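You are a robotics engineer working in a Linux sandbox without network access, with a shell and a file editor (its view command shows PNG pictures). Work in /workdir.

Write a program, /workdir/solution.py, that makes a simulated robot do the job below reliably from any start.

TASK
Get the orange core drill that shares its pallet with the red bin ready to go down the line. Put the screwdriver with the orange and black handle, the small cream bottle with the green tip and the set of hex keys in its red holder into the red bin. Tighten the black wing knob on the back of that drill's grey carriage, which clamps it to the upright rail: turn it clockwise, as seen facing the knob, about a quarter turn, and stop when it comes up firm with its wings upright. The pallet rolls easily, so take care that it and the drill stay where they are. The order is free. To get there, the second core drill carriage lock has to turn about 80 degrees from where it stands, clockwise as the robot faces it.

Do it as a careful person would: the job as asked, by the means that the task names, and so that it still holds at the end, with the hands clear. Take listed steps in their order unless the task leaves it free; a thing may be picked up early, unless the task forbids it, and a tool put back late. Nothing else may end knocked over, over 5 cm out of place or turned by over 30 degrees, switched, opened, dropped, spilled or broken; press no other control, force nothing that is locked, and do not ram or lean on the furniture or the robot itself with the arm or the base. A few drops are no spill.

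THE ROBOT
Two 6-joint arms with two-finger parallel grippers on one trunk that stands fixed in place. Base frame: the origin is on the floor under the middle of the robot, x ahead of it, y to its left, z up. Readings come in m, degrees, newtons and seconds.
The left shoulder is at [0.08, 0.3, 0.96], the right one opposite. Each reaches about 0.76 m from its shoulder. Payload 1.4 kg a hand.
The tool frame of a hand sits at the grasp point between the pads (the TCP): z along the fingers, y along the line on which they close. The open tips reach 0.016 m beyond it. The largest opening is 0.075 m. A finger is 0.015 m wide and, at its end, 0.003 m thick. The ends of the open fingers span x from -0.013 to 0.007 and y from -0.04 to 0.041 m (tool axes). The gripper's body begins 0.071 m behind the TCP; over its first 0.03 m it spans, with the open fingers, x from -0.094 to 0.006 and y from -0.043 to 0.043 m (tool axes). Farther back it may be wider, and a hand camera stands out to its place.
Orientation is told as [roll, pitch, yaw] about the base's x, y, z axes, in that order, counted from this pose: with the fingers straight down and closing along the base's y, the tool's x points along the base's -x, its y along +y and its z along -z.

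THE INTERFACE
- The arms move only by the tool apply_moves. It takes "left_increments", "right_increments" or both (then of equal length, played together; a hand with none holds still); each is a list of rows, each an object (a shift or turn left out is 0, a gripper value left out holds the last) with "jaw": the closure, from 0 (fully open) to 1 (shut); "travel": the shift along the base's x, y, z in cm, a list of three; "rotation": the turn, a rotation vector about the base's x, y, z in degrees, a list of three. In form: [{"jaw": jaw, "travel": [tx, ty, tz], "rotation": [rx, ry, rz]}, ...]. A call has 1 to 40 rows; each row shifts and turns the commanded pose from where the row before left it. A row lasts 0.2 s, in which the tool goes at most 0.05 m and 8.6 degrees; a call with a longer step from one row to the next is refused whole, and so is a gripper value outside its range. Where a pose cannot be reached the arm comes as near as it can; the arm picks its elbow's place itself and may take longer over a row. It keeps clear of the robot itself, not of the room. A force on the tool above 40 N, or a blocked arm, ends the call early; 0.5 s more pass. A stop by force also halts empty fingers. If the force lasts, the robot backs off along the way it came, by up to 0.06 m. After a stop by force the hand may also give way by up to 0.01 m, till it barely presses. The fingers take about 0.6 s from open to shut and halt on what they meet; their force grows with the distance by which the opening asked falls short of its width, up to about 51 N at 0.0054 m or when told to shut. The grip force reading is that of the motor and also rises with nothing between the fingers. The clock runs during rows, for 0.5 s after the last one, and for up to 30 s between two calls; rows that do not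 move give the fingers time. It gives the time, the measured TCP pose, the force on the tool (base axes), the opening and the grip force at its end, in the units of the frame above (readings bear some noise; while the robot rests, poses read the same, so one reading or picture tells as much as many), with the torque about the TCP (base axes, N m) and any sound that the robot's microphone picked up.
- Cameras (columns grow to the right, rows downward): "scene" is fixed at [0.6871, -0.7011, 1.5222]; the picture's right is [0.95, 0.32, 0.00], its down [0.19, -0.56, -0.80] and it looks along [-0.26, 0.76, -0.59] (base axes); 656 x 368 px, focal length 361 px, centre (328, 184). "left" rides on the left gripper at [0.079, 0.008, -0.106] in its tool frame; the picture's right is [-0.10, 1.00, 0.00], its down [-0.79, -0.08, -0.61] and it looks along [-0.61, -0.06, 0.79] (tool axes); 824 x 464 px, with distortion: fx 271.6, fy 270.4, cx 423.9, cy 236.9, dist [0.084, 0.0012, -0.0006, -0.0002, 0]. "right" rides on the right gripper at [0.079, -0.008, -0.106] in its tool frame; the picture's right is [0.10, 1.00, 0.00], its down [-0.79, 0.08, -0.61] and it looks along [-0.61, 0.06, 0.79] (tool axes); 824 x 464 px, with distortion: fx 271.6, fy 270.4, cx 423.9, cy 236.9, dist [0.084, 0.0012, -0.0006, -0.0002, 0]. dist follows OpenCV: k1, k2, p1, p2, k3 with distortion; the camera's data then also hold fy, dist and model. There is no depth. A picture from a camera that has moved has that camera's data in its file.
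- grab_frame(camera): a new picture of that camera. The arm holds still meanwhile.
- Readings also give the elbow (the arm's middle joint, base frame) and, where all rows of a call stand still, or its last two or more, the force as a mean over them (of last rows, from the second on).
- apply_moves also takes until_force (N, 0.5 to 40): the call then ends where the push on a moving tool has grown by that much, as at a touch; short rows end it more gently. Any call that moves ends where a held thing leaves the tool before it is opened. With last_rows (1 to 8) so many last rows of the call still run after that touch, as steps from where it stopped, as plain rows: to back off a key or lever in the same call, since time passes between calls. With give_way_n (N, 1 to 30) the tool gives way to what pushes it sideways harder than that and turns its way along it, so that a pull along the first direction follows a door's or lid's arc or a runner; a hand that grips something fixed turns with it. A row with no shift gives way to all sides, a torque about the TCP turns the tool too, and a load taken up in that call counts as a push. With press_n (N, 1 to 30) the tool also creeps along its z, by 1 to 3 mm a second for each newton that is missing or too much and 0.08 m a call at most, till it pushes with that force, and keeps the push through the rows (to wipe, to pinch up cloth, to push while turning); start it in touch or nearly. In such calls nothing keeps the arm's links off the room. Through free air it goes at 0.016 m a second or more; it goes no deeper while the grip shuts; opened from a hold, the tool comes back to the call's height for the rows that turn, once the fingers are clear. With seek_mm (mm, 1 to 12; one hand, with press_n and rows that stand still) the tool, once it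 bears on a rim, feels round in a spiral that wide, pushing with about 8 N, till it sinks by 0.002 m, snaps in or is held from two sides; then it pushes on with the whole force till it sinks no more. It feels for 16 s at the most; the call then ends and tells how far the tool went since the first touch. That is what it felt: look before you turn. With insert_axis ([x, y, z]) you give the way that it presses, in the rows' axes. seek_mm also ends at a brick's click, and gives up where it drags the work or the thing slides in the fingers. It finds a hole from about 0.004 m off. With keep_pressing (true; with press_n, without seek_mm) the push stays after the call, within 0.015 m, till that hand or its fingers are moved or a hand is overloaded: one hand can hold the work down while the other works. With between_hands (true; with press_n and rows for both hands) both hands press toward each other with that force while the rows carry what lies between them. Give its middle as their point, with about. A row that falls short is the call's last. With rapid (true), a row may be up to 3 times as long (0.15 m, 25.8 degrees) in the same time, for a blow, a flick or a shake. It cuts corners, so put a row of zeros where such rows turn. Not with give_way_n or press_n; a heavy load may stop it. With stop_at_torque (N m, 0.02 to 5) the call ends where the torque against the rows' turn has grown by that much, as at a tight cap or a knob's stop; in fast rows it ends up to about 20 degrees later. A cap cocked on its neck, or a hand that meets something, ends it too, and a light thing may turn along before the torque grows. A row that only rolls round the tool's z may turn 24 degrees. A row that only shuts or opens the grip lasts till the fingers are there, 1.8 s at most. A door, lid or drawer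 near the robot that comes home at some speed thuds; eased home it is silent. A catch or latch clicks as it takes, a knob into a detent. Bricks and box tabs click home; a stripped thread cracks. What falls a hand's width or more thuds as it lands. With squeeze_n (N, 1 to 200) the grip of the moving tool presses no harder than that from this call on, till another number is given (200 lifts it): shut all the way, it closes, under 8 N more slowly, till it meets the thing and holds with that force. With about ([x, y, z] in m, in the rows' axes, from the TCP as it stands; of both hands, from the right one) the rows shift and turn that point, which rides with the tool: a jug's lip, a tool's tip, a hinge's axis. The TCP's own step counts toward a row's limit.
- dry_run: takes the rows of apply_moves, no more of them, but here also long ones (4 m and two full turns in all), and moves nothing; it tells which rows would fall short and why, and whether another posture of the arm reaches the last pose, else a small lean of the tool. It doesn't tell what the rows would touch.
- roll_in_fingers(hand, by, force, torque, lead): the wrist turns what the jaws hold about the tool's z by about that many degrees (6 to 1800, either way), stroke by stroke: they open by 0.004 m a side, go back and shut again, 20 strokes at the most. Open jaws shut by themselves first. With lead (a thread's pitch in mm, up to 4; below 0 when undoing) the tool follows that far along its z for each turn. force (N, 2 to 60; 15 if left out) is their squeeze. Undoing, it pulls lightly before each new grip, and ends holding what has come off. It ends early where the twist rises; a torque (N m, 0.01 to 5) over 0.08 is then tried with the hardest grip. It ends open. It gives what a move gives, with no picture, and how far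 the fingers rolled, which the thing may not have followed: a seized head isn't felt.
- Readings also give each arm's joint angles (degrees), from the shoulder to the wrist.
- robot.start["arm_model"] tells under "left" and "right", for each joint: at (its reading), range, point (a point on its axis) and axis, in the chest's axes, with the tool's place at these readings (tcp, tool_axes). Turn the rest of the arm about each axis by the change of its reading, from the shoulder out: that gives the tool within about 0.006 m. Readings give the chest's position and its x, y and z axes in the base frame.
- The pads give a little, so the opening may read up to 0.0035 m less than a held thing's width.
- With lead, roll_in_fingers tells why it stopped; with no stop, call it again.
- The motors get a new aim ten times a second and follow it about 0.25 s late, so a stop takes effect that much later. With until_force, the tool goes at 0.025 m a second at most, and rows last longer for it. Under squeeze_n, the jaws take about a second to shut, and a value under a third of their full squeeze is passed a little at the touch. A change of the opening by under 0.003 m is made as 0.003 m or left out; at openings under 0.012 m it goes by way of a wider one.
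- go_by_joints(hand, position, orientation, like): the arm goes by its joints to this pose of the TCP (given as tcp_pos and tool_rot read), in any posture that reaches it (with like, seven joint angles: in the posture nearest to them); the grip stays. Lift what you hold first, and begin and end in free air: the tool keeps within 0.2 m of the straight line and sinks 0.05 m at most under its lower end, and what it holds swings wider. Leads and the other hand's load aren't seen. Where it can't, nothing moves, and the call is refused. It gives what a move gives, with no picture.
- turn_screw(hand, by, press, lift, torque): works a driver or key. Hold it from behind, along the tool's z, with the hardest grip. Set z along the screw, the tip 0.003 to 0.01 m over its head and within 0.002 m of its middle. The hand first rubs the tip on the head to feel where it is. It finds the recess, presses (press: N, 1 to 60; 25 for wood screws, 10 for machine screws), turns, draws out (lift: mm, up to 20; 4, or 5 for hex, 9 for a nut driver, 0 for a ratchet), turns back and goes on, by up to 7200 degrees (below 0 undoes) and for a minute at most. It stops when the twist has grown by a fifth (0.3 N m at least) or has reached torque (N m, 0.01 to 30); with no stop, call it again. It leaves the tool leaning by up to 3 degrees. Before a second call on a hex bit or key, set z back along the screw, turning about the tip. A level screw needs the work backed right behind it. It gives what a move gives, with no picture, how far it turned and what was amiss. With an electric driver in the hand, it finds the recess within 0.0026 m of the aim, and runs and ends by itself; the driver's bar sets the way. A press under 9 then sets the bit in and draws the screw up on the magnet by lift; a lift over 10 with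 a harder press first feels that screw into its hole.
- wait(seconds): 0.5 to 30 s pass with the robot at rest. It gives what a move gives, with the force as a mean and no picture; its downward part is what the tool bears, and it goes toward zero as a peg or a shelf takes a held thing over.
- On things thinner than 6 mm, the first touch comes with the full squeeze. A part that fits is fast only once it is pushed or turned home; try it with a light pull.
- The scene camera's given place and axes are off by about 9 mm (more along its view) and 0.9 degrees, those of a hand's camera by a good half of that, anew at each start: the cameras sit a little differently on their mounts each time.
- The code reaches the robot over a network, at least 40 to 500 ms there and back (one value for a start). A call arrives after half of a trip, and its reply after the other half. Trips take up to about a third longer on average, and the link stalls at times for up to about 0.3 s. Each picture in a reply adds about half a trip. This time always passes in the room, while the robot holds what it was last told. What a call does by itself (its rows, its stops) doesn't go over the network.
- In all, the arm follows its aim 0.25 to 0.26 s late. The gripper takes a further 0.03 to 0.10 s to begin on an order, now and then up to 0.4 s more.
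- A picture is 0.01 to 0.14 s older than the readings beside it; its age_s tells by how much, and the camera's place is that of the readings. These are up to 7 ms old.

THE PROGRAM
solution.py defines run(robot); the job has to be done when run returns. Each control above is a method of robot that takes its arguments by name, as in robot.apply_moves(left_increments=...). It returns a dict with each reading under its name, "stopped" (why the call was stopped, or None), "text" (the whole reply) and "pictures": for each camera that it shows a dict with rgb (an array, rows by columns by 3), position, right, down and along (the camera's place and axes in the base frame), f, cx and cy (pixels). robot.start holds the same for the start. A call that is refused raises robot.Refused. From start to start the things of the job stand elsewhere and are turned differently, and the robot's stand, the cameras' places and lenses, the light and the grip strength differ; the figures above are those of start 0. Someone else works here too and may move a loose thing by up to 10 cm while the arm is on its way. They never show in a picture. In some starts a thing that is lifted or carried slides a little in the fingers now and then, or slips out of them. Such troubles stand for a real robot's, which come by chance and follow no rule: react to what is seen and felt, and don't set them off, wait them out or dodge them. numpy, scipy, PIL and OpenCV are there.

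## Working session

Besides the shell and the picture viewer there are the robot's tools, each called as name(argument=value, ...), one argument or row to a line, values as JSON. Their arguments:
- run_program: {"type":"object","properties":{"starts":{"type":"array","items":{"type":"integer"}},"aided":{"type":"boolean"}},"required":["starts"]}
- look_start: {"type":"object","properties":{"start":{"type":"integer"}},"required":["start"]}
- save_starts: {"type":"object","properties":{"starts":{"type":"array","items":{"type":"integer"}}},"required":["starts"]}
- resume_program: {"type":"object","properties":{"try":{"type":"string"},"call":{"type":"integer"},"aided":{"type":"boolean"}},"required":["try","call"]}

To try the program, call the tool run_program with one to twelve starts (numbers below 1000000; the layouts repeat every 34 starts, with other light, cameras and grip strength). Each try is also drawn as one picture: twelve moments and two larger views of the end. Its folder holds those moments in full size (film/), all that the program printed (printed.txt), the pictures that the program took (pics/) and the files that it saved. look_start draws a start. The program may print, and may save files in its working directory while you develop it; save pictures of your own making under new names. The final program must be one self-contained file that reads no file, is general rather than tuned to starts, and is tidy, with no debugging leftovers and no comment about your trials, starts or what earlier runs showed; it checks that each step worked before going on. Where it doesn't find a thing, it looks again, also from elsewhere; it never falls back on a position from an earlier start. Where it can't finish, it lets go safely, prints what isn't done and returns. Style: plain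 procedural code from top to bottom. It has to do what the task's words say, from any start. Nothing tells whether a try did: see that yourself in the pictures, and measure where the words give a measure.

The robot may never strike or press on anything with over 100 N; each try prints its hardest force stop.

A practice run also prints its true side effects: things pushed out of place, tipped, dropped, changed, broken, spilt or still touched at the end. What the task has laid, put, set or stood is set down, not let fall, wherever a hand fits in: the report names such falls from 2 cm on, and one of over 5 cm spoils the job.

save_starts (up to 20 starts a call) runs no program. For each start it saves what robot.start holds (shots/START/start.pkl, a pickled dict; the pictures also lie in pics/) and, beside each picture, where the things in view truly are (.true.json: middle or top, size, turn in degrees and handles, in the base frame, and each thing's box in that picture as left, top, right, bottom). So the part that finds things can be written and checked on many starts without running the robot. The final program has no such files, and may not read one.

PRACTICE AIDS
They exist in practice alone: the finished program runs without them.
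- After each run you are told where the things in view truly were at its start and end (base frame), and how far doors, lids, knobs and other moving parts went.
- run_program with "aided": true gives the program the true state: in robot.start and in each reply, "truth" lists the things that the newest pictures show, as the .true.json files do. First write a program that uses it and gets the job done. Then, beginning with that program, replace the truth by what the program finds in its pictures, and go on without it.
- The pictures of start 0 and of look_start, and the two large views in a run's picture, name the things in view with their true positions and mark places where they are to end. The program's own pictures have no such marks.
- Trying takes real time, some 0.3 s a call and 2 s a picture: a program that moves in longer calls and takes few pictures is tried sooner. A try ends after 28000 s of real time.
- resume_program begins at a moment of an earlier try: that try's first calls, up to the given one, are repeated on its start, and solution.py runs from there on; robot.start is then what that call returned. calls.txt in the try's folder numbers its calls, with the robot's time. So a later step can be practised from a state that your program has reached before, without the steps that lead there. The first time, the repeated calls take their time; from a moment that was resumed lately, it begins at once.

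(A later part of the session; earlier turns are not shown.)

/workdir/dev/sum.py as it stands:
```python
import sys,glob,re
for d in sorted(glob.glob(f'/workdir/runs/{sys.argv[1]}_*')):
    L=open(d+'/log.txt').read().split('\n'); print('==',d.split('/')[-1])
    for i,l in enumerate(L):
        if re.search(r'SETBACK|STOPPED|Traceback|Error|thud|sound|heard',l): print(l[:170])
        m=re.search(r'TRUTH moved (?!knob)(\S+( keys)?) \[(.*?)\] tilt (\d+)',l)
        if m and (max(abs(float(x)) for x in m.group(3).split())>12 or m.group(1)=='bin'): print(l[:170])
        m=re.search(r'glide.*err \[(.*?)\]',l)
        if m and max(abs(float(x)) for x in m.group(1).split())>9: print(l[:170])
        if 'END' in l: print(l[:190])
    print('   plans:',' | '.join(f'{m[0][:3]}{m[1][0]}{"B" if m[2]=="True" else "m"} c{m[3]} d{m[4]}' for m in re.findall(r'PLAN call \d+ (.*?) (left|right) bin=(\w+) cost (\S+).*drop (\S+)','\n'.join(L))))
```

run_program(
  starts=[14,19,20,22,23,24,25,26,27,28,29,31],
  aided=true,
)

```text
start 14: the program ran to its end; ended at 337 s after 145 calls; force stops 0; side effects: none; picture: runs/015_start14/film.png
truly, at the start (base frame, m): hex key set middle [0.495, 0.052, 0.734], turned 154.0 degrees; parts bin middle [0.524, 0.19, 0.755], turned 90.0 degrees; threadlock bottle middle [0.512, -0.036, 0.782], turned -130.0 degrees; cross screwdriver middle [0.434, -0.149, 0.735], turned 36.0 degrees; second core drill carriage lock middle [0.604, 0.008, 1.094], turned to 90.0 degrees (shut 0.0, open 180.0); conveyor roller middle [0.695, -0.34, 0.637], turned to 0.0 degrees (shut 0.0, open 360.0); conveyor roller middle [0.695, 0.285, 0.637], turned to -0.0 degrees (shut 0.0, open 360.0); conveyor roller middle [0.695,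 -0.215, 0.637], turned to -0.0 degrees (shut 0.0, open 360.0); conveyor roller middle [0.695, 0.412, 0.637], turned to -0.0 degrees (shut 0.0, open 360.0); conveyor roller middle [0.695, 0.16, 0.637], turned to -0.0 degrees (shut 0.0, open 360.0); conveyor roller middle [0.695, -0.465, 0.637], turned to 0.0 degrees (shut 0.0, open 360.0); core drill middle [0.72, 0.01, 1.13], turned 1.0 degrees; conveyor roller middle [0.695, -0.09, 0.637], turned to -0.0 degrees (shut 0.0, open 360.0)
truly, at the end (base frame, m): hex key set middle [0.48, 0.193, 0.746], turned 60.0 degrees; parts bin middle [0.523, 0.19, 0.755], turned 89.0 degrees; threadlock bottle middle [0.578, 0.205, 0.786], turned -165.0 degrees; cross screwdriver middle [0.522, 0.191, 0.739], turned 145.0 degrees; second core drill carriage lock middle [0.604, 0.008, 1.093], turned to 180.0 degrees (shut 0.0, open 180.0); third core drill carriage lock middle [0.634, 0.669, 1.09], turned to 0.0 degrees (shut 0.0, open 180.0); core drill middle [0.75, 0.665, 1.13], turned -2.0 degrees; conveyor roller middle [0.695, -0.465, 0.637], turned to 0.0 degrees (shut 0.0, open 360.0); third pallet turntable middle [0.695, 0.652, 0.708], turned to -0.0 degrees (shut 0.0, open 360.0); conveyor roller middle [0.695, 0.412, 0.637], turned to -0.0 degrees (shut 0.0, open 360.0); first core drill carriage lock middle [0.604, -0.795, 1.09], turned to 0.0 degrees (shut 0.0, open 180.0); third core drill feed shaft middle [0.742, 0.665, 1.085], turned to 1.3 degrees (shut 0.0, open 360.0); conveyor roller middle [0.695, -0.34, 0.637], turned to 0.0 degrees (shut 0.0, open 360.0)
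truly, parts that move: second core drill carriage lock turns from 0 (shut) to 180 (open) degrees: 90 at the start, 90 to 180 on the way, 180 at the end; conveyor roller turns from 0 (shut) to 360 (open) degrees: 0 at the start, 0 to 0 on the way, 0 at the end; conveyor roller turns from 0 (shut) to 360 (open) degrees: -0 at the start, -0 to 0.5 on the way, 0.5 at the end; conveyor roller turns from 0 (shut) to 360 (open) degrees: -0 at the start, -0 to 0.4 on the way, 0.4 at the end; conveyor roller turns from 0 (shut) to 360 (open) degrees: -0 at the start, -0 to -0 on the way, -0 at the end; conveyor roller turns from 0 (shut) to 360 (open) degrees: -0 at the start, -0 to 0.5 on the way, 0.5 at the end; conveyor roller turns from 0 (shut) to 360 (open) degrees: 0 at the start, 0 to 0 on the way, 0 at the end; conveyor roller turns from 0 (shut) to 360 (open) degrees: -0 at the start, -0 to 0.5 on the way, 0.5 at the end

start 19: the program ran to its end; ended at 284 s after 135 calls; force stops 0; side effects: none; picture: runs/015_start19/film.png
truly, at the start (base frame, m): hex key set middle [0.441, -0.116, 0.734], turned -57.0 degrees; parts bin middle [0.588, 0.131, 0.755], turned -95.0 degrees; threadlock bottle middle [0.622, -0.079, 0.782], turned 117.0 degrees; cross screwdriver middle [0.58, -0.225, 0.735], turned -101.0 degrees; second core drill carriage lock middle [0.654, -0.092, 1.094], turned to 90.0 degrees (shut 0.0, open 180.0); core drill middle [0.77, -0.09, 1.13], turned 1.0 degrees; conveyor roller middle [0.745, -0.315, 0.637], turned to -0.0 degrees (shut 0.0, open 360.0); conveyor roller middle [0.745, 0.312, 0.637], turned to -0.0 degrees (shut 0.0, open 360.0); second pallet turntable middle [0.745, -0.11, 0.708], turned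 to -0.0 degrees (shut 0.0, open 360.0); conveyor roller middle [0.745, -0.19, 0.637], turned to -0.0 degrees (shut 0.0, open 360.0); conveyor roller middle [0.745, 0.185, 0.637], turned to -0.0 degrees (shut 0.0, open 360.0); line pallet middle [0.745, -0.11, 0.672], turned 0.0 degrees; conveyor roller middle [0.745, 0.437, 0.637], turned to -0.0 degrees (shut 0.0, open 360.0); conveyor roller middle [0.745, -0.44, 0.637], turned to 0.0 degrees (shut 0.0, open 360.0)
truly, at the end (base frame, m): hex key set middle [0.625, 0.128, 0.747], turned -54.0 degrees; parts bin middle [0.588, 0.132, 0.755], turned -95.0 degrees; threadlock bottle middle [0.54, 0.16, 0.786], turned 142.0 degrees; cross screwdriver middle [0.59, 0.134, 0.739], turned 27.0 degrees; second core drill carriage lock middle [0.654, -0.091, 1.093], turned to 180.0 degrees (shut 0.0, open 180.0); third core drill carriage lock middle [0.684, 0.569, 1.09], turned to 0.0 degrees (shut 0.0, open 180.0); core drill middle [0.8, 0.565, 1.13], turned -2.0 degrees; third pallet turntable middle [0.745, 0.552, 0.708], turned to -0.0 degrees (shut 0.0, open 360.0)
truly, parts that move: second core drill carriage lock turns from 0 (shut) to 180 (open) degrees: 90 at the start, 90 to 180 on the way, 180 at the end; conveyor roller turns from 0 (shut) to 360 (open) degrees: -0 at the start, -0 to 2.2 on the way, 2.2 at the end; conveyor roller turns from 0 (shut) to 360 (open) degrees: -0 at the start, -0 to -0 on the way, -0 at the end; second pallet turntable turns from 0 (shut) to 360 (open) degrees: -0 at the start, -0.1 to -0 on the way, -0.1 at the end; conveyor roller turns from 0 (shut) to 360 (open) degrees: -0 at the start, -0 to 2.2 on the way, 2.2 at the end; conveyor roller turns from 0 (shut) to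 360 (open) degrees: -0 at the start, -0 to 2.2 on the way, 2.2 at the end; conveyor roller turns from 0 (shut) to 360 (open) degrees: -0 at the start, -0 to -0 on the way, -0 at the end; conveyor roller turns from 0 (shut) to 360 (open) degrees: 0 at the start, 0 to 0 on the way, 0 at the end

start 20: the program ran to its end; ended at 312 s after 134 calls; force stops 0; side effects: none; picture: runs/015_start20/film.png
truly, at the start (base frame, m): hex key set middle [0.435, 0.001, 0.734], turned -120.0 degrees; parts bin middle [0.522, 0.209, 0.755], turned 143.0 degrees; threadlock bottle middle [0.571, -0.03, 0.782], turned 96.0 degrees; cross screwdriver middle [0.472, -0.186, 0.735], turned -176.0 degrees; second core drill carriage lock middle [0.654, 0.008, 1.094], turned to 90.0 degrees (shut 0.0, open 180.0); conveyor roller middle [0.745, 0.285, 0.637], turned to -0.0 degrees (shut 0.0, open 360.0); conveyor roller middle [0.745, -0.34, 0.637], turned to 0.0 degrees (shut 0.0, open 360.0); conveyor roller middle [0.745, -0.215, 0.637], turned to -0.0 degrees (shut 0.0, open 360.0); conveyor roller middle [0.745, 0.412, 0.637], turned to -0.0 degrees (shut 0.0, open 360.0); conveyor roller middle [0.745, 0.16, 0.637], turned to -0.0 degrees (shut 0.0, open 360.0)
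truly, at the end (base frame, m): hex key set middle [0.513, 0.171, 0.738], turned -157.0 degrees; parts bin middle [0.523, 0.207, 0.755], turned 142.0 degrees; threadlock bottle middle [0.536, 0.263, 0.786], turned 94.0 degrees; cross screwdriver middle [0.527, 0.217, 0.739], turned -165.0 degrees; second core drill carriage lock middle [0.654, 0.006, 1.093], turned to 180.0 degrees (shut 0.0, open 180.0)
truly, parts that move: second core drill carriage lock turns from 0 (shut) to 180 (open) degrees: 90 at the start, 90 to 180 on the way, 180 at the end; conveyor roller turns from 0 (shut) to 360 (open) degrees: -0 at the start, -3.5 to -0 on the way, -3.5 at the end; conveyor roller turns from 0 (shut) to 360 (open) degrees: 0 at the start, 0 to 0 on the way, 0 at the end; conveyor roller turns from 0 (shut) to 360 (open) degrees: -0 at the start, -3.5 to -0 on the way, -3.5 at the end; conveyor roller turns from 0 (shut) to 360 (open) degrees: -0 at the start, -0 to 0.1 on the way, 0.1 at the end; conveyor roller turns from 0 (shut) to 360 (open) degrees: -0 at the start, -3.3 to -0 on the way, -3.2 at the end; second core drill feed shaft turns from 0 (shut) to 360 (open) degrees: 1.3 at the start, 1.3 to 2.4 on the way, 2.4 at the end; second core drill switch turns from -25 (shut) to 25 (open) degrees: -25 at the start, -25 to -25 on the way, -25 at the end
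Trying again: the place of the screwdriver has changed.

start 22: the program ran to its end; ended at 299 s after 149 calls; force stops 0; side effects: none; picture: runs/015_start22/film.png
truly, at the start (base frame, m): hex key set middle [0.449, 0.037, 0.734], turned -9.0 degrees; parts bin middle [0.488, 0.219, 0.755], turned -6.0 degrees; threadlock bottle middle [0.558, -0.038, 0.782], turned -180.0 degrees; cross screwdriver middle [0.525, -0.227, 0.735], turned 134.0 degrees; second core drill carriage lock middle [0.604, 0.008, 1.094], turned to 90.0 degrees (shut 0.0, open 180.0); conveyor roller middle [0.695, 0.285, 0.637], turned to -0.0 degrees (shut 0.0, open 360.0); conveyor roller middle [0.695, -0.34, 0.637], turned to 0.0 degrees (shut 0.0, open 360.0); conveyor roller middle [0.695, -0.215, 0.637], turned to -0.0 degrees (shut 0.0, open 360.0); conveyor roller middle [0.695, 0.412, 0.637], turned to -0.0 degrees (shut 0.0, open 360.0); conveyor roller middle [0.695, 0.16, 0.637], turned to -0.0 degrees (shut 0.0, open 360.0); conveyor roller middle [0.695, -0.465, 0.637], turned to 0.0 degrees (shut 0.0, open 360.0); core drill middle [0.72, 0.01, 1.13], turned 1.0 degrees; conveyor roller middle [0.695, -0.09, 0.637], turned to -0.0 degrees (shut 0.0, open 360.0)
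truly, at the end (base frame, m): hex key set middle [0.48, 0.172, 0.745], turned -8.0 degrees; parts bin middle [0.488, 0.219, 0.755], turned -6.0 degrees; threadlock bottle middle [0.527, 0.266, 0.786], turned -136.0 degrees; cross screwdriver middle [0.491, 0.217, 0.739], turned -62.0 degrees; second core drill carriage lock middle [0.604, 0.008, 1.093], turned to 180.0 degrees (shut 0.0, open 180.0); third core drill carriage lock middle [0.634, 0.669, 1.089], turned to 0.0 degrees (shut 0.0, open 180.0); core drill middle [0.75, 0.665, 1.13], turned -2.0 degrees; conveyor roller middle [0.695, -0.465, 0.637], turned to 0.0 degrees (shut 0.0, open 360.0); conveyor roller middle [0.695, 0.412, 0.637], turned to 0.1 degrees (shut 0.0, open 360.0); third pallet turntable middle [0.695, 0.652, 0.708], turned to 0.0 degrees (shut 0.0, open 360.0); conveyor roller middle [0.695, 0.537, 0.637], turned to 0.1 degrees (shut 0.0, open 360.0); conveyor roller middle [0.695, -0.34, 0.637], turned to 0.0 degrees (shut 0.0, open 360.0); third core drill feed shaft middle [0.742, 0.665, 1.084], turned to 6.0 degrees (shut 0.0, open 360.0)
truly, parts that move: second core drill carriage lock turns from 0 (shut) to 180 (open) degrees: 90 at the start, 90 to 180 on the way, 180 at the end; conveyor roller turns from 0 (shut) to 360 (open) degrees: -0 at the start, -0 to 0.2 on the way, 0.1 at the end; conveyor roller turns from 0 (shut) to 360 (open) degrees: 0 at the start, 0 to 0 on the way, 0 at the end; conveyor roller turns from 0 (shut) to 360 (open) degrees: -0 at the start, -0 to 0.2 on the way, 0.2 at the end; conveyor roller turns from 0 (shut) to 360 (open) degrees: -0 at the start, -0 to 0.1 on the way, 0.1 at the end; conveyor roller turns from 0 (shut) to 360 (open)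 degrees: -0 at the start, -0 to 0.2 on the way, 0.1 at the end; conveyor roller turns from 0 (shut) to 360 (open) degrees: 0 at the start, 0 to 0 on the way, 0 at the end; conveyor roller turns from 0 (shut) to 360 (open) degrees: -0 at the start, -0 to 0.2 on the way, 0.1 at the end
Trying again: the place of the screwdriver has changed.

start 23: the program ran to its end; ended at 258 s after 117 calls; force stops 0; side effects: none; picture: runs/015_start23/film.png
truly, at the start (base frame, m): hex key set middle [0.48, -0.038, 0.734], turned 18.0 degrees; parts bin middle [0.473, 0.135, 0.755], turned 177.0 degrees; threadlock bottle middle [0.586, -0.073, 0.782], turned 79.0 degrees; cross screwdriver middle [0.438, -0.193, 0.735], turned 66.0 degrees; second core drill carriage lock middle [0.604, -0.042, 1.094], turned to 90.0 degrees (shut 0.0, open 180.0); conveyor roller middle [0.695, -0.265, 0.637], turned to -0.0 degrees (shut 0.0, open 360.0); conveyor roller middle [0.695, 0.362, 0.637], turned to -0.0 degrees (shut 0.0, open 360.0); conveyor roller middle [0.695, 0.235, 0.637], turned to -0.0 degrees (shut 0.0, open 360.0); conveyor roller middle [0.695, -0.39, 0.637], turned to 0.0 degrees (shut 0.0, open 360.0); core drill middle [0.72, -0.04, 1.13], turned 1.0 degrees; conveyor roller middle [0.695, -0.14, 0.637], turned to -0.0 degrees (shut 0.0, open 360.0); second pallet turntable middle [0.695, -0.06, 0.708], turned to -0.0 degrees (shut 0.0, open 360.0); conveyor roller middle [0.695, 0.487, 0.637], turned to -0.0 degrees (shut 0.0, open 360.0); conveyor roller middle [0.695, 0.11, 0.637], turned to -0.0 degrees (shut 0.0, open 360.0); line pallet middle [0.695, -0.06, 0.672], turned 0.0 degrees; conveyor roller middle [0.695, -0.515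, 0.637], turned to 0.0 degrees (shut 0.0, open 360.0)
truly, at the end (base frame, m): hex key set middle [0.504, 0.104, 0.738], turned 80.0 degrees; parts bin middle [0.473, 0.135, 0.755], turned 177.0 degrees; threadlock bottle middle [0.467, 0.184, 0.786], turned 7.0 degrees; cross screwdriver middle [0.474, 0.141, 0.739], turned 55.0 degrees; second core drill carriage lock middle [0.604, -0.042, 1.093], turned to 180.0 degrees (shut 0.0, open 180.0); core drill middle [0.75, 0.615, 1.13], turned -2.0 degrees; third pallet turntable middle [0.695, 0.602, 0.708], turned to -0.0 degrees (shut 0.0, open 360.0); conveyor roller middle [0.695, -0.39, 0.637], turned to 0.0 degrees (shut 0.0, open 360.0); conveyor roller middle [0.695, -0.515, 0.637], turned to 0.0 degrees (shut 0.0, open 360.0)
truly, parts that move: second core drill carriage lock turns from 0 (shut) to 180 (open) degrees: 90 at the start, 90 to 180 on the way, 180 at the end; conveyor roller turns from 0 (shut) to 360 (open) degrees: -0 at the start, -0.1 to -0 on the way, -0 at the end; conveyor roller turns from 0 (shut) to 360 (open) degrees: -0 at the start, -0 to -0 on the way, -0 at the end; conveyor roller turns from 0 (shut) to 360 (open) degrees: -0 at the start, -0.1 to -0 on the way, -0 at the end; conveyor roller turns from 0 (shut) to 360 (open) degrees: 0 at the start, 0 to 0 on the way, 0 at the end; conveyor roller turns from 0 (shut) to 360 (open) degrees: -0 at the start, -0.1 to -0 on the way, -0 at the end; second pallet turntable turns from 0 (shut) to 360 (open) degrees: -0 at the start, -0 to -0 on the way, 0 at the end; conveyor roller turns from 0 (shut) to 360 (open) degrees: -0 at the start, -0 to -0 on the way, -0 at the end

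start 24: the program ran to its end; ended at 260 s after 120 calls; force stops 0; side effects: none; picture: runs/015_start24/film.png
truly, at the start (base frame, m): hex key set middle [0.52, -0.01, 0.734], turned 0.0 degrees; parts bin middle [0.48, 0.16, 0.755], turned 95.0 degrees; threadlock bottle middle [0.57, -0.101, 0.782], turned 111.0 degrees; cross screwdriver middle [0.521, -0.232, 0.735], turned -135.0 degrees; second core drill carriage lock middle [0.654, -0.042, 1.094], turned to 90.0 degrees (shut 0.0, open 180.0); conveyor roller middle [0.745, -0.265, 0.637], turned to -0.0 degrees (shut 0.0, open 360.0); conveyor roller middle [0.745, 0.362, 0.637], turned to -0.0 degrees (shut 0.0, open 360.0); conveyor roller middle [0.745, 0.235, 0.637], turned to -0.0 degrees (shut 0.0, open 360.0); conveyor roller middle [0.745, -0.39, 0.637], turned to 0.0 degrees (shut 0.0, open 360.0); core drill middle [0.77, -0.04, 1.13], turned 1.0 degrees
truly, at the end (base frame, m): hex key set middle [0.463, 0.142, 0.738], turned -6.0 degrees; parts bin middle [0.48, 0.161, 0.755], turned 95.0 degrees; threadlock bottle middle [0.525, 0.189, 0.786], turned 65.0 degrees; cross screwdriver middle [0.486, 0.172, 0.739], turned -23.0 degrees; second core drill carriage lock middle [0.654, -0.042, 1.093], turned to 180.0 degrees (shut 0.0, open 180.0)
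truly, parts that move: second core drill carriage lock turns from 0 (shut) to 180 (open) degrees: 90 at the start, 90 to 180 on the way, 180 at the end; conveyor roller turns from 0 (shut) to 360 (open) degrees: -0 at the start, -0 to 0.4 on the way, 0.2 at the end; conveyor roller turns from 0 (shut) to 360 (open) degrees: -0 at the start, -0 to -0 on the way, -0 at the end; conveyor roller turns from 0 (shut) to 360 (open) degrees: -0 at the start, -0 to 0.4 on the way, 0.2 at the end; conveyor roller turns from 0 (shut) to 360 (open) degrees: 0 at the start, 0 to 0 on the way, 0 at the end; second core drill feed shaft turns from 0 (shut) to 360 (open) degrees: 1.3 at the start, 1.3 to 2.3 on the way, 2.3 at the end; second core drill switch turns from -25 (shut) to 25 (open) degrees: -25 at the start, -25 to -25 on the way, -25 at the end; second core drill carriage slides from 0 (shut) to 256 (open) mm: -0.3 at the start, -0.6 to -0.3 on the way, -0.6 at the end

start 25: the program ran to its end; ended at 715 s after 305 calls; force stops 0; side effects: none; picture: runs/015_start25/film.png
truly, at the start (base frame, m): hex key set middle [0.57, 0.04, 0.734], turned 0.0 degrees; parts bin middle [0.574, 0.209, 0.755], turned 34.0 degrees; threadlock bottle middle [0.471, 0.046, 0.782], turned 157.0 degrees; cross screwdriver middle [0.581, -0.205, 0.735], turned 97.0 degrees; second core drill carriage lock middle [0.704, 0.008, 1.094], turned to 90.0 degrees (shut 0.0, open 180.0)
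truly, at the end (base frame, m): hex key set middle [0.53, -0.045, 0.738], turned 8.0 degrees; parts bin middle [0.574, 0.209, 0.755], turned 34.0 degrees; threadlock bottle middle [0.576, 0.269, 0.786], turned -167.0 degrees; cross screwdriver middle [0.488, 0.238, 0.78], turned 163.0 degrees; second core drill carriage lock middle [0.704, 0.008, 1.093], turned to 180.0 degrees (shut 0.0, open 180.0)
truly, parts that move: second core drill carriage lock turns from 0 (shut) to 180 (open) degrees: 90 at the start, 90 to 180 on the way, 180 at the end; second core drill feed shaft turns from 0 (shut) to 360 (open) degrees: 1.3 at the start, 1.3 to 2.6 on the way, 2.6 at the end; second core drill switch turns from -25 (shut) to 25 (open) degrees: -25 at the start, -25 to -25 on the way, -25 at the end; second core drill carriage slides from 0 (shut) to 256 (open) mm: -0.3 at the start, -0.6 to -0.3 on the way, -0.6 at the end; second pallet turntable turns from 0 (shut) to 360 (open) degrees: -0 at the start, -0 to 0.1 on the way, 0 at the end; second core drill water valve turns from 0 (shut) to 80 (open) degrees: 0 at the start, 0 to 0.2 on the way, 0.2 at the end; third core drill carriage lock turns from 0 (shut) to 180 (open) degrees: 0 at the start, 0 to 0 on the way, 0 at the end; conveyor roller turns from 0 (shut) to 360 (open) degrees: -0 at the start, -0 to 0.1 on the way, 0.1 at the end
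Trying again: the right arm was stopped.
Trying again: the right arm was stopped.
Trying again: the place of the screwdriver has changed.
Trying again: the right arm was stopped.
Trying again: the place of the screwdriver has changed.
Trying again: the place of the screwdriver has changed.
Trying again: the place of the screwdriver has changed.
Trying again: the fingers missed the screwdriver.
Trying again: the place of the hex keys has changed.
Trying again: the fingers missed the screwdriver.
Trying again: the place of the hex keys has changed.

start 26: the program ran to its end; ended at 360 s after 142 calls; force stops 0; side effects: none; picture: runs/015_start26/film.png
truly, at the start (base frame, m): hex key set middle [0.564, -0.048, 0.734], turned -107.0 degrees; parts bin middle [0.512, 0.136, 0.755], turned -170.0 degrees; threadlock bottle middle [0.666, -0.026, 0.782], turned -46.0 degrees; cross screwdriver middle [0.559, -0.218, 0.735], turned -12.0 degrees; second core drill carriage lock middle [0.704, -0.042, 1.094], turned to 90.0 degrees (shut 0.0, open 180.0)
truly, at the end (base frame, m): hex key set middle [0.512, 0.177, 0.738], turned -148.0 degrees; parts bin middle [0.513, 0.137, 0.755], turned -171.0 degrees; threadlock bottle middle [0.512, 0.088, 0.786], turned -72.0 degrees; cross screwdriver middle [0.57, 0.084, 0.784], turned -43.0 degrees; second core drill carriage lock middle [0.704, -0.042, 1.093], turned to 180.0 degrees (shut 0.0, open 180.0)
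truly, parts that move: second core drill carriage lock turns from 0 (shut) to 180 (open) degrees: 90 at the start, 90 to 180 on the way, 180 at the end; second core drill feed shaft turns from 0 (shut) to 360 (open) degrees: 1.3 at the start, 1.3 to 2.7 on the way, 2.7 at the end; second core drill switch turns from -25 (shut) to 25 (open) degrees: -25 at the start, -25 to -25 on the way, -25 at the end; second core drill carriage slides from 0 (shut) to 256 (open) mm: -0.3 at the start, -0.7 to -0.3 on the way, -0.7 at the end; second core drill water valve turns from 0 (shut) to 80 (open) degrees: 0 at the start, 0 to 0.2 on the way, 0.2 at the end; second pallet turntable turns from 0 (shut) to 360 (open) degrees: -0 at the start, -0.2 to -0 on the way, -0.2 at the end; third core drill carriage lock turns from 0 (shut) to 180 (open) degrees: 0 at the start, 0 to 0 on the way, 0 at the end; conveyor roller turns from 0 (shut) to 360 (open) degrees: -0 at the start, -0 to 0.3 on the way, 0.3 at the end
Trying again: the place of the screwdriver has changed.
Trying again: no way to move the next thing was found.

start 27: the program ran to its end; ended at 357 s after 162 calls; force stops 0; side effects: none; picture: runs/015_start27/film.png
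truly, at the start (base frame, m): hex key set middle [0.557, -0.015, 0.734], turned 83.0 degrees; parts bin middle [0.538, 0.185, 0.755], turned -104.0 degrees; threadlock bottle middle [0.441, -0.124, 0.782], turned -80.0 degrees; cross screwdriver middle [0.581, -0.233, 0.735], turned 49.0 degrees; second core drill carriage lock middle [0.654, -0.042, 1.094], turned to 90.0 degrees (shut 0.0, open 180.0); conveyor roller middle [0.745, -0.265, 0.637], turned to -0.0 degrees (shut 0.0, open 360.0); conveyor roller middle [0.745, 0.362, 0.637], turned to -0.0 degrees (shut 0.0, open 360.0); conveyor roller middle [0.745, 0.235, 0.637], turned to -0.0 degrees (shut 0.0, open 360.0); conveyor roller middle [0.745, -0.39, 0.637], turned to 0.0 degrees (shut 0.0, open 360.0); core drill middle [0.77, -0.04, 1.13], turned 1.0 degrees
truly, at the end (base frame, m): hex key set middle [0.573, 0.176, 0.747], turned 37.0 degrees; parts bin middle [0.538, 0.185, 0.755], turned -104.0 degrees; threadlock bottle middle [0.484, 0.178, 0.786], turned -63.0 degrees; cross screwdriver middle [0.54, 0.185, 0.739], turned -49.0 degrees; second core drill carriage lock middle [0.654, -0.042, 1.093], turned to 180.0 degrees (shut 0.0, open 180.0); third core drill carriage lock middle [0.684, 0.619, 1.088], turned to 0.0 degrees (shut 0.0, open 180.0); core drill middle [0.8, 0.615, 1.13], turned -2.0 degrees
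truly, parts that move: second core drill carriage lock turns from 0 (shut) to 180 (open) degrees: 90 at the start, 90 to 180 on the way, 180 at the end; conveyor roller turns from 0 (shut) to 360 (open) degrees: -0 at the start, -0 to 0.4 on the way, 0.4 at the end; conveyor roller turns from 0 (shut) to 360 (open) degrees: -0 at the start, -0 to 0.1 on the way, 0.1 at the end; conveyor roller turns from 0 (shut) to 360 (open) degrees: -0 at the start, -0 to 0.4 on the way, 0.4 at the end; conveyor roller turns from 0 (shut) to 360 (open) degrees: 0 at the start, 0 to 0 on the way, 0 at the end; second core drill feed shaft turns from 0 (shut) to 360 (open) degrees: 1.3 at the start, 1.3 to 2.4 on the way, 2.4 at the end; second core drill switch turns from -25 (shut) to 25 (open) degrees: -25 at the start, -25 to -25 on the way, -25 at the end; second core drill carriage slides from 0 (shut) to 256 (open) mm: -0.3 at the start, -0.6 to -0.3 on the way, -0.6 at the end

start 28: the program ran to its end; ended at 434 s after 171 calls; force stops 0; side effects: none; picture: runs/015_start28/film.png
truly, at the start (base frame, m): hex key set middle [0.576, -0.008, 0.734], turned -173.0 degrees; parts bin middle [0.507, 0.154, 0.755], turned 93.0 degrees; threadlock bottle middle [0.45, -0.018, 0.782], turned -3.0 degrees; cross screwdriver middle [0.502, -0.176, 0.735], turned -127.0 degrees; second core drill carriage lock middle [0.654, 0.008, 1.094], turned to 90.0 degrees (shut 0.0, open 180.0); conveyor roller middle [0.745, 0.285, 0.637], turned to -0.0 degrees (shut 0.0, open 360.0); conveyor roller middle [0.745, -0.34, 0.637], turned to 0.0 degrees (shut 0.0, open 360.0); conveyor roller middle [0.745, -0.215, 0.637], turned to -0.0 degrees (shut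 0.0, open 360.0); conveyor roller middle [0.745, 0.412, 0.637], turned to -0.0 degrees (shut 0.0, open 360.0); conveyor roller middle [0.745, 0.16, 0.637], turned to -0.0 degrees (shut 0.0, open 360.0)
truly, at the end (base frame, m): hex key set middle [0.47, 0.152, 0.744], turned 95.0 degrees; parts bin middle [0.507, 0.156, 0.755], turned 92.0 degrees; threadlock bottle middle [0.568, 0.184, 0.786], turned 51.0 degrees; cross screwdriver middle [0.515, 0.164, 0.739], turned 148.0 degrees; second core drill carriage lock middle [0.654, 0.01, 1.093], turned to 180.0 degrees (shut 0.0, open 180.0); third core drill carriage lock middle [0.684, 0.669, 1.09], turned to 0.0 degrees (shut 0.0, open 180.0); core drill middle [0.8, 0.665, 1.13], turned -2.0 degrees
truly, parts that move: second core drill carriage lock turns from 0 (shut) to 180 (open) degrees: 90 at the start, 90 to 180 on the way, 180 at the end; conveyor roller turns from 0 (shut) to 360 (open) degrees: -0 at the start, -0 to 4 on the way, 4 at the end; conveyor roller turns from 0 (shut) to 360 (open) degrees: 0 at the start, 0 to 0 on the way, 0 at the end; conveyor roller turns from 0 (shut) to 360 (open) degrees: -0 at the start, -0 to 4 on the way, 4 at the end; conveyor roller turns from 0 (shut) to 360 (open) degrees: -0 at the start, -0 to -0 on the way, -0 at the end; conveyor roller turns from 0 (shut) to 360 (open) degrees: -0 at the start, -0 to 4 on the way, 4 at the end; second core drill feed shaft turns from 0 (shut) to 360 (open) degrees: 1.3 at the start, 1.3 to 2.4 on the way, 2.4 at the end; second core drill carriage slides from 0 (shut) to 256 (open) mm: -0.3 at the start, -0.6 to -0.3 on the way, -0.6 at the end
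Trying again: the place of the screwdriver has changed.
Trying again: the place of the screwdriver has changed.
Trying again: the place of the screwdriver has changed.
Trying again: the place of the screwdriver has changed.

start 29: the program ran to its end; ended at 339 s after 163 calls; force stops 0; side effects: none; picture: runs/015_start29/film.png
truly, at the start (base frame, m): hex key set middle [0.496, -0.025, 0.734], turned 92.0 degrees; parts bin middle [0.55, 0.232, 0.755], turned -73.0 degrees; threadlock bottle middle [0.481, -0.156, 0.782], turned 123.0 degrees; cross screwdriver middle [0.572, -0.22, 0.735], turned 98.0 degrees; second core drill carriage lock middle [0.704, 0.008, 1.094], turned to 90.0 degrees (shut 0.0, open 180.0)
truly, at the end (base frame, m): hex key set middle [0.586, 0.243, 0.747], turned 145.0 degrees; parts bin middle [0.55, 0.232, 0.755], turned -73.0 degrees; threadlock bottle middle [0.503, 0.238, 0.786], turned 98.0 degrees; cross screwdriver middle [0.555, 0.234, 0.739], turned 47.0 degrees; second core drill carriage lock middle [0.704, 0.008, 1.093], turned to 180.0 degrees (shut 0.0, open 180.0)
truly, parts that move: second core drill carriage lock turns from 0 (shut) to 180 (open) degrees: 90 at the start, 90 to 180 on the way, 180 at the end; second core drill feed shaft turns from 0 (shut) to 360 (open) degrees: 1.3 at the start, 1.3 to 2.3 on the way, 2.3 at the end; second core drill switch turns from -25 (shut) to 25 (open) degrees: -25 at the start, -25 to -25 on the way, -25 at the end; second core drill carriage slides from 0 (shut) to 256 (open) mm: -0.3 at the start, -0.6 to -0.3 on the way, -0.6 at the end; second pallet turntable turns from 0 (shut) to 360 (open) degrees: -0 at the start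, -0 to -0 on the way, -0 at the end; conveyor roller turns from 0 (shut) to 360 (open) degrees: -0 at the start, -0 to -0 on the way, -0 at the end; second core drill water valve turns from 0 (shut) to 80 (open) degrees: 0 at the start, 0 to 0.1 on the way, 0.1 at the end; third core drill carriage lock turns from 0 (shut) to 180 (open) degrees: 0 at the start, 0 to 0 on the way, 0 at the end
Trying again: the place of the screwdriver has changed.
Trying again: the place of the screwdriver has changed.

start 31: the program ran to its end; ended at 332 s after 149 calls; force stops 0; side effects: none; picture: runs/015_start31/film.png
truly, at the start (base frame, m): hex key set middle [0.538, -0.026, 0.734], turned 99.0 degrees; parts bin middle [0.452, 0.191, 0.755], turned 96.0 degrees; threadlock bottle middle [0.469, 0.01, 0.782], turned 72.0 degrees; cross screwdriver middle [0.465, -0.233, 0.735], turned -8.0 degrees; second core drill carriage lock middle [0.604, 0.008, 1.094], turned to 90.0 degrees (shut 0.0, open 180.0); conveyor roller middle [0.695, 0.285, 0.637], turned to -0.0 degrees (shut 0.0, open 360.0); conveyor roller middle [0.695, -0.34, 0.637], turned to 0.0 degrees (shut 0.0, open 360.0); conveyor roller middle [0.695, -0.215, 0.637], turned to -0.0 degrees (shut 0.0, open 360.0); conveyor roller middle [0.695, 0.412, 0.637], turned to -0.0 degrees (shut 0.0, open 360.0); conveyor roller middle [0.695, 0.16, 0.637], turned to -0.0 degrees (shut 0.0, open 360.0); conveyor roller middle [0.695, -0.465, 0.637], turned to 0.0 degrees (shut 0.0, open 360.0); core drill middle [0.72, 0.01, 1.13], turned 1.0 degrees; conveyor roller middle [0.695, -0.09, 0.637], turned to -0.0 degrees (shut 0.0, open 360.0)
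truly, at the end (base frame, m): hex key set middle [0.497, 0.194, 0.747], turned 91.0 degrees; parts bin middle [0.452, 0.191, 0.755], turned 96.0 degrees; threadlock bottle middle [0.408, 0.158, 0.786], turned -67.0 degrees; cross screwdriver middle [0.46, 0.195, 0.739], turned -27.0 degrees; second core drill carriage lock middle [0.604, 0.008, 1.093], turned to 179.8 degrees (shut 0.0, open 180.0); third core drill carriage lock middle [0.634, 0.669, 1.09], turned to 0.0 degrees (shut 0.0, open 180.0); core drill middle [0.75, 0.665, 1.13], turned -2.0 degrees; conveyor roller middle [0.695, 0.412, 0.637], turned to -0.0 degrees (shut 0.0, open 360.0); conveyor roller middle [0.695, -0.465, 0.637], turned to 0.0 degrees (shut 0.0, open 360.0); third pallet turntable middle [0.695, 0.652, 0.708], turned to -0.0 degrees (shut 0.0, open 360.0); conveyor roller middle [0.695, 0.537, 0.637], turned to -0.0 degrees (shut 0.0, open 360.0); conveyor roller middle [0.695, -0.34, 0.637], turned to 0.0 degrees (shut 0.0, open 360.0)
truly, parts that move: second core drill carriage lock turns from 0 (shut) to 180 (open) degrees: 90 at the start, 90 to 180 on the way, 179.8 at the end; conveyor roller turns from 0 (shut) to 360 (open) degrees: -0 at the start, -0 to 0.3 on the way, 0.1 at the end; conveyor roller turns from 0 (shut) to 360 (open) degrees: 0 at the start, 0 to 0 on the way, 0 at the end; conveyor roller turns from 0 (shut) to 360 (open) degrees: -0 at the start, -0 to 0.3 on the way, 0.3 at the end; conveyor roller turns from 0 (shut) to 360 (open) degrees: -0 at the start, -0 to -0 on the way, -0 at the end; conveyor roller turns from 0 (shut) to 360 (open) degrees: -0 at the start, -0 to 0.3 on the way, 0.1 at the end; conveyor roller turns from 0 (shut) to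 360 (open) degrees: 0 at the start, 0 to 0 on the way, 0 at the end; conveyor roller turns from 0 (shut) to 360 (open) degrees: -0 at the start, -0 to 0.3 on the way, 0.1 at the end
Trying again: the right arm was stopped.
Trying again: the place of the screwdriver has changed.
```

```bash
cd /workdir; python dev/sum.py 015
```

```text
== 015_start14
[  337] END bin 5,0,0 0.8 | knob 3,-0,-1 1.8 | bott 4,-2,-2 | hex  4,-3,-9 -0.2 | scre 7,-2,-3 -2.8 real 799 cpu 73 views 35
   plans: scrrm c5.4 d0 | scrrm c4.8 d0 | scrlB c4.5 d6 | scrlB c3.9 d7 | hexlB c5.9 d12 | hexlB c3.3 d10 | botlB c1.9 d2 | botlB c0.9 d2
== 015_start19
[  284] END bin -9,-6,0 -0.2 | knob -17,-6,-0 -0.0 | bott -8,-8,-1 | hex  -5,-7,-4 -1.4 | scre -12,-8,-2 2.1 real 691 cpu 74 views 35
   plans: scrrm c7.8 d-0 | scrrm c6.5 d0 | scrlB c5.1 d3 | scrlB c3.8 d5 | hexlB c5.1 d11 | hexlB c3.6 d10 | botlB c2.6 d2 | botlB c1.1 d2
== 015_start20
[  145]    TRUTH moved screwdriver [ 40. -83.   0.] tilt 0 
[  145] SETBACK call 60 the place of the screwdriver has changed
[  214]    TRUTH moved screwdriver [ -4.  12. -17.] tilt 17 
[  312] END bin 3,4,0 0.0 | knob 1,4,1 -0.8 | bott 3,2,-2 | hex  2,1,-1 -1.3 | scre 3,6,0 -2.5 real 797 cpu 77 views 36
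   plans: scrrm c7.7 d1 | scrrB c11.7 d16 | scrrB c6.5 d12 | hexlB c3.9 d2 | hexlB c2.5 d2 | botlB c2.0 d2 | botlB c1.2 d2
== 015_start22
[  166]    TRUTH moved screwdriver [43. 27.  1.] tilt 15 
[  166] SETBACK call 79 the place of the screwdriver has changed
[  299] END bin -9,4,0 -1.3 | knob -16,1,-0 0.1 | bott -12,1,0 | hex  -7,2,-7 0.8 | scre -11,6,-3 -4.4 real 785 cpu 76 views 38
   plans: scrrm c7.6 d0 | scrrm c6.8 d0 | scrlB c4.9 d5 | scrlB c5.4 d3 | scrlB c3.7 d4 | hexlB c4.9 d13 | hexlB c3.9 d12 | botlB c1.5 d2 | botlB c0.8 d2
== 015_start23
[  258] END bin -17,-6,0 -0.8 | knob -19,-2,-0 1.3 | bott -17,-7,-1 | hex  -18,-6,2 0.0 | scre -18,-10,-3 0.4 real 558 cpu 63 views 31
   plans: scrrB c5.8 d9 | scrrB c4.4 d9 | hexrB c4.1 d6 | hexrB c2.2 d6 | botlB c2.0 d2 | botlB c0.8 d2
== 015_start24
[  260] END bin 4,0,0 0.2 | knob 3,4,0 0.4 | bott 3,-1,-2 | hex  7,-0,-0 0.3 | scre -1,2,-5 1.2 real 570 cpu 62 views 32
   plans: scrrB c7.9 d-1 | scrrB c6.0 d0 | hexlB c4.5 d3 | hexlB c0.8 d2 | botlB c2.4 d2 | botlB c1.1 d2
== 015_start25
[  144]    STOPPED stopped in row 6 (right hand): the held thing left the tool; the commanded pose is now the measured one
[  144] SETBACK call 67 the right arm was stopped
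[  190]    STOPPED stopped in row 6 (right hand): the held thing left the tool; the commanded pose is now the measured one
[  190] SETBACK call 85 the right arm was stopped
[  218] SETBACK call 94 the place of the screwdriver has changed
[  261]    STOPPED stopped in row 6 (right hand): the held thing left the tool; the commanded pose is now the measured one
[  261] SETBACK call 109 the right arm was stopped
[  289] SETBACK call 118 the place of the screwdriver has changed
[  316] SETBACK call 126 the place of the screwdriver has changed
[  340] SETBACK call 133 the place of the screwdriver has changed
[  377] SETBACK call 147 the fingers missed the screwdriver
[  446] SETBACK call 178 the place of the hex keys has changed
[  485] SETBACK call 193 the fingers missed the screwdriver
[  521]    TRUTH moved hex keys [33. 61. -4.] tilt 90 
[  559]   glide left [526.8 -40.9 780.3] err [-3.7  1.9 -9.9] 1.9 F [-1.7, 0.8, 1.4] w 61.9
[  559] SETBACK call 228 the place of the hex keys has changed
[  595]   glide left [540.  -46.5 828.1] err [-0.4  0.8 -9.4] 1.0 F [0.4, -1.2, -2.0] w 24.8
[  681]   glide left [456.9  39.1 812.3] err [-2.6  2.3 -9.1] 2.3 F [-0.7, -0.8, 2.7] w 71.3
[  715] END bin -4,0,0 -0.2 | knob -10,-6,-0 0.4 | bott -5,-3,-1 | hex  27,251,12 -37.2 | scre 100,-39,-46 -1.7 real 2039 cpu 194 views 75
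   plans: scrrm c8.4 d0 | scrrm c8.5 d1 | scrrm c9.3 d1 | scrrm c9.5 d1 | scrrm c13.9 d0 | botrm c2.9 d1 | scrlB c19.9 d17 | scrrm c8.8 d0 | hexrm c5.3 d2 | hexrm c2.2 d2 | scrlB c9.5 d2 | scrlB c9.9 d2 | scrrm c9.0 d1 | scrrm c7.7 d0 | scrlB c5.4 d7 | scrlB c6.1 d6 | scrlB c3.6 d5 | hexrm c12.1 d2 | hexrm c9.0 d2 | botlB c1.5 d2 | botlB c0.8 d2
== 015_start26
[  139]    TRUTH moved screwdriver [  -3. -108.   -4.] tilt 124 
[  139] SETBACK call 56 the place of the screwdriver has changed
[  261]   glide right [511.6 155.  748. ] err [2.7 4.8 9.8] 1.5 F [-5.5, -5.8, 3.2] w 35.7
[  304]    TRUTH moved screwdriver [-3.  6. 21.] tilt 111 
[  310]    TRUTH moved screwdriver [ -7.  -2. -22.] tilt 123 
[  352] SETBACK call 141 no way to move the next thing was found
[  359] END bin -3,-2,0 0.2 | knob -8,1,-1 0.1 | bott -5,-2,-1 | hex  -5,-4,-2 2.5 | scre -75,64,-30 -3.3 real 873 cpu 80 views 39
   plans: scrrB c6.3 d5 | scrrB c5.9 d12 | scrrB c6.1 d11 | hexrB c7.8 d16 | hexrB c2.7 d5 | hexrB c2.0 d6 | botrB c2.3 d2 | botrB c0.9 d2
== 015_start27
[  357] END bin 1,2,0 -0.1 | knob -3,4,-1 0.6 | bott -4,1,-1 | hex  4,1,-3 3.9 | scre -4,4,-4 0.1 real 865 cpu 91 views 39
   plans: scrrm c8.1 d0 | scrrm c7.2 d0 | scrlB c5.5 d3 | scrlB c3.6 d5 | hexrm c7.2 d2 | hexrm c5.6 d2 | hexlB c4.3 d11 | hexlB c2.9 d10 | botlB c1.8 d2 | botlB c0.7 d2
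== 015_start28
[  180]    TRUTH moved screwdriver [-29. -46.   0.] tilt 0 
[  180] SETBACK call 76 the place of the screwdriver has changed
[  215] SETBACK call 87 the place of the screwdriver has changed
[  236] SETBACK call 93 the place of the screwdriver has changed
[  268] SETBACK call 102 the place of the screwdriver has changed
[  434] END bin -1,3,0 0.7 | knob -9,4,-1 0.5 | bott -0,3,-2 | hex  -3,5,-7 -2.4 | scre 2,1,-6 1.0 real 1178 cpu 103 views 46
   plans: scrrm c8.3 d0 | scrrB c9.4 d12 | scrlB c6.9 d9 | scrrm c8.5 d0 | scrrB c9.6 d14 | scrrB c5.5 d11 | hexlB c10.2 d13 | hexlB c3.2 d11 | botlB c2.1 d2 | botlB c1.1 d2
== 015_start29
[  126]    TRUTH moved screwdriver [48.  5.  0.] tilt 1 
[  126] SETBACK call 59 the place of the screwdriver has changed
[  154] SETBACK call 68 the place of the screwdriver has changed
[  339] END bin -10,-8,0 -0.6 | knob -17,-8,1 1.5 | bott -12,-8,-1 | hex  -11,-10,-9 -0.1 | scre -13,-9,-3 1.9 real 992 cpu 87 views 41
   plans: scrrm c9.5 d2 | scrrm c21.6 d0 | scrrm c10.1 d2 | scrrm c6.1 d0 | scrlB c6.2 d7 | scrlB c4.2 d8 | hexlB c4.4 d9 | hexlB c2.9 d9 | botlB c1.8 d2 | botlB c1.0 d2
== 015_start31
[  142]    STOPPED stopped in row 6 (right hand): the held thing left the tool; the commanded pose is now the measured one
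[  142] SETBACK call 66 the right arm was stopped
[  171] SETBACK call 78 the place of the screwdriver has changed
[  332] END bin 2,-0,0 -0.1 | knob -0,1,-0 1.0 | bott 1,1,-1 | hex  5,3,-5 2.2 | scre -1,2,-1 -1.7 real 718 cpu 83 views 38
   plans: scrrB c8.6 d3 | scrrB c7.1 d3 | scrrB c6.7 d6 | scrrB c4.7 d7 | hexlB c7.9 d14 | hexlB c3.9 d13 | botlB c1.2 d2 | botlB c0.6 d2
```

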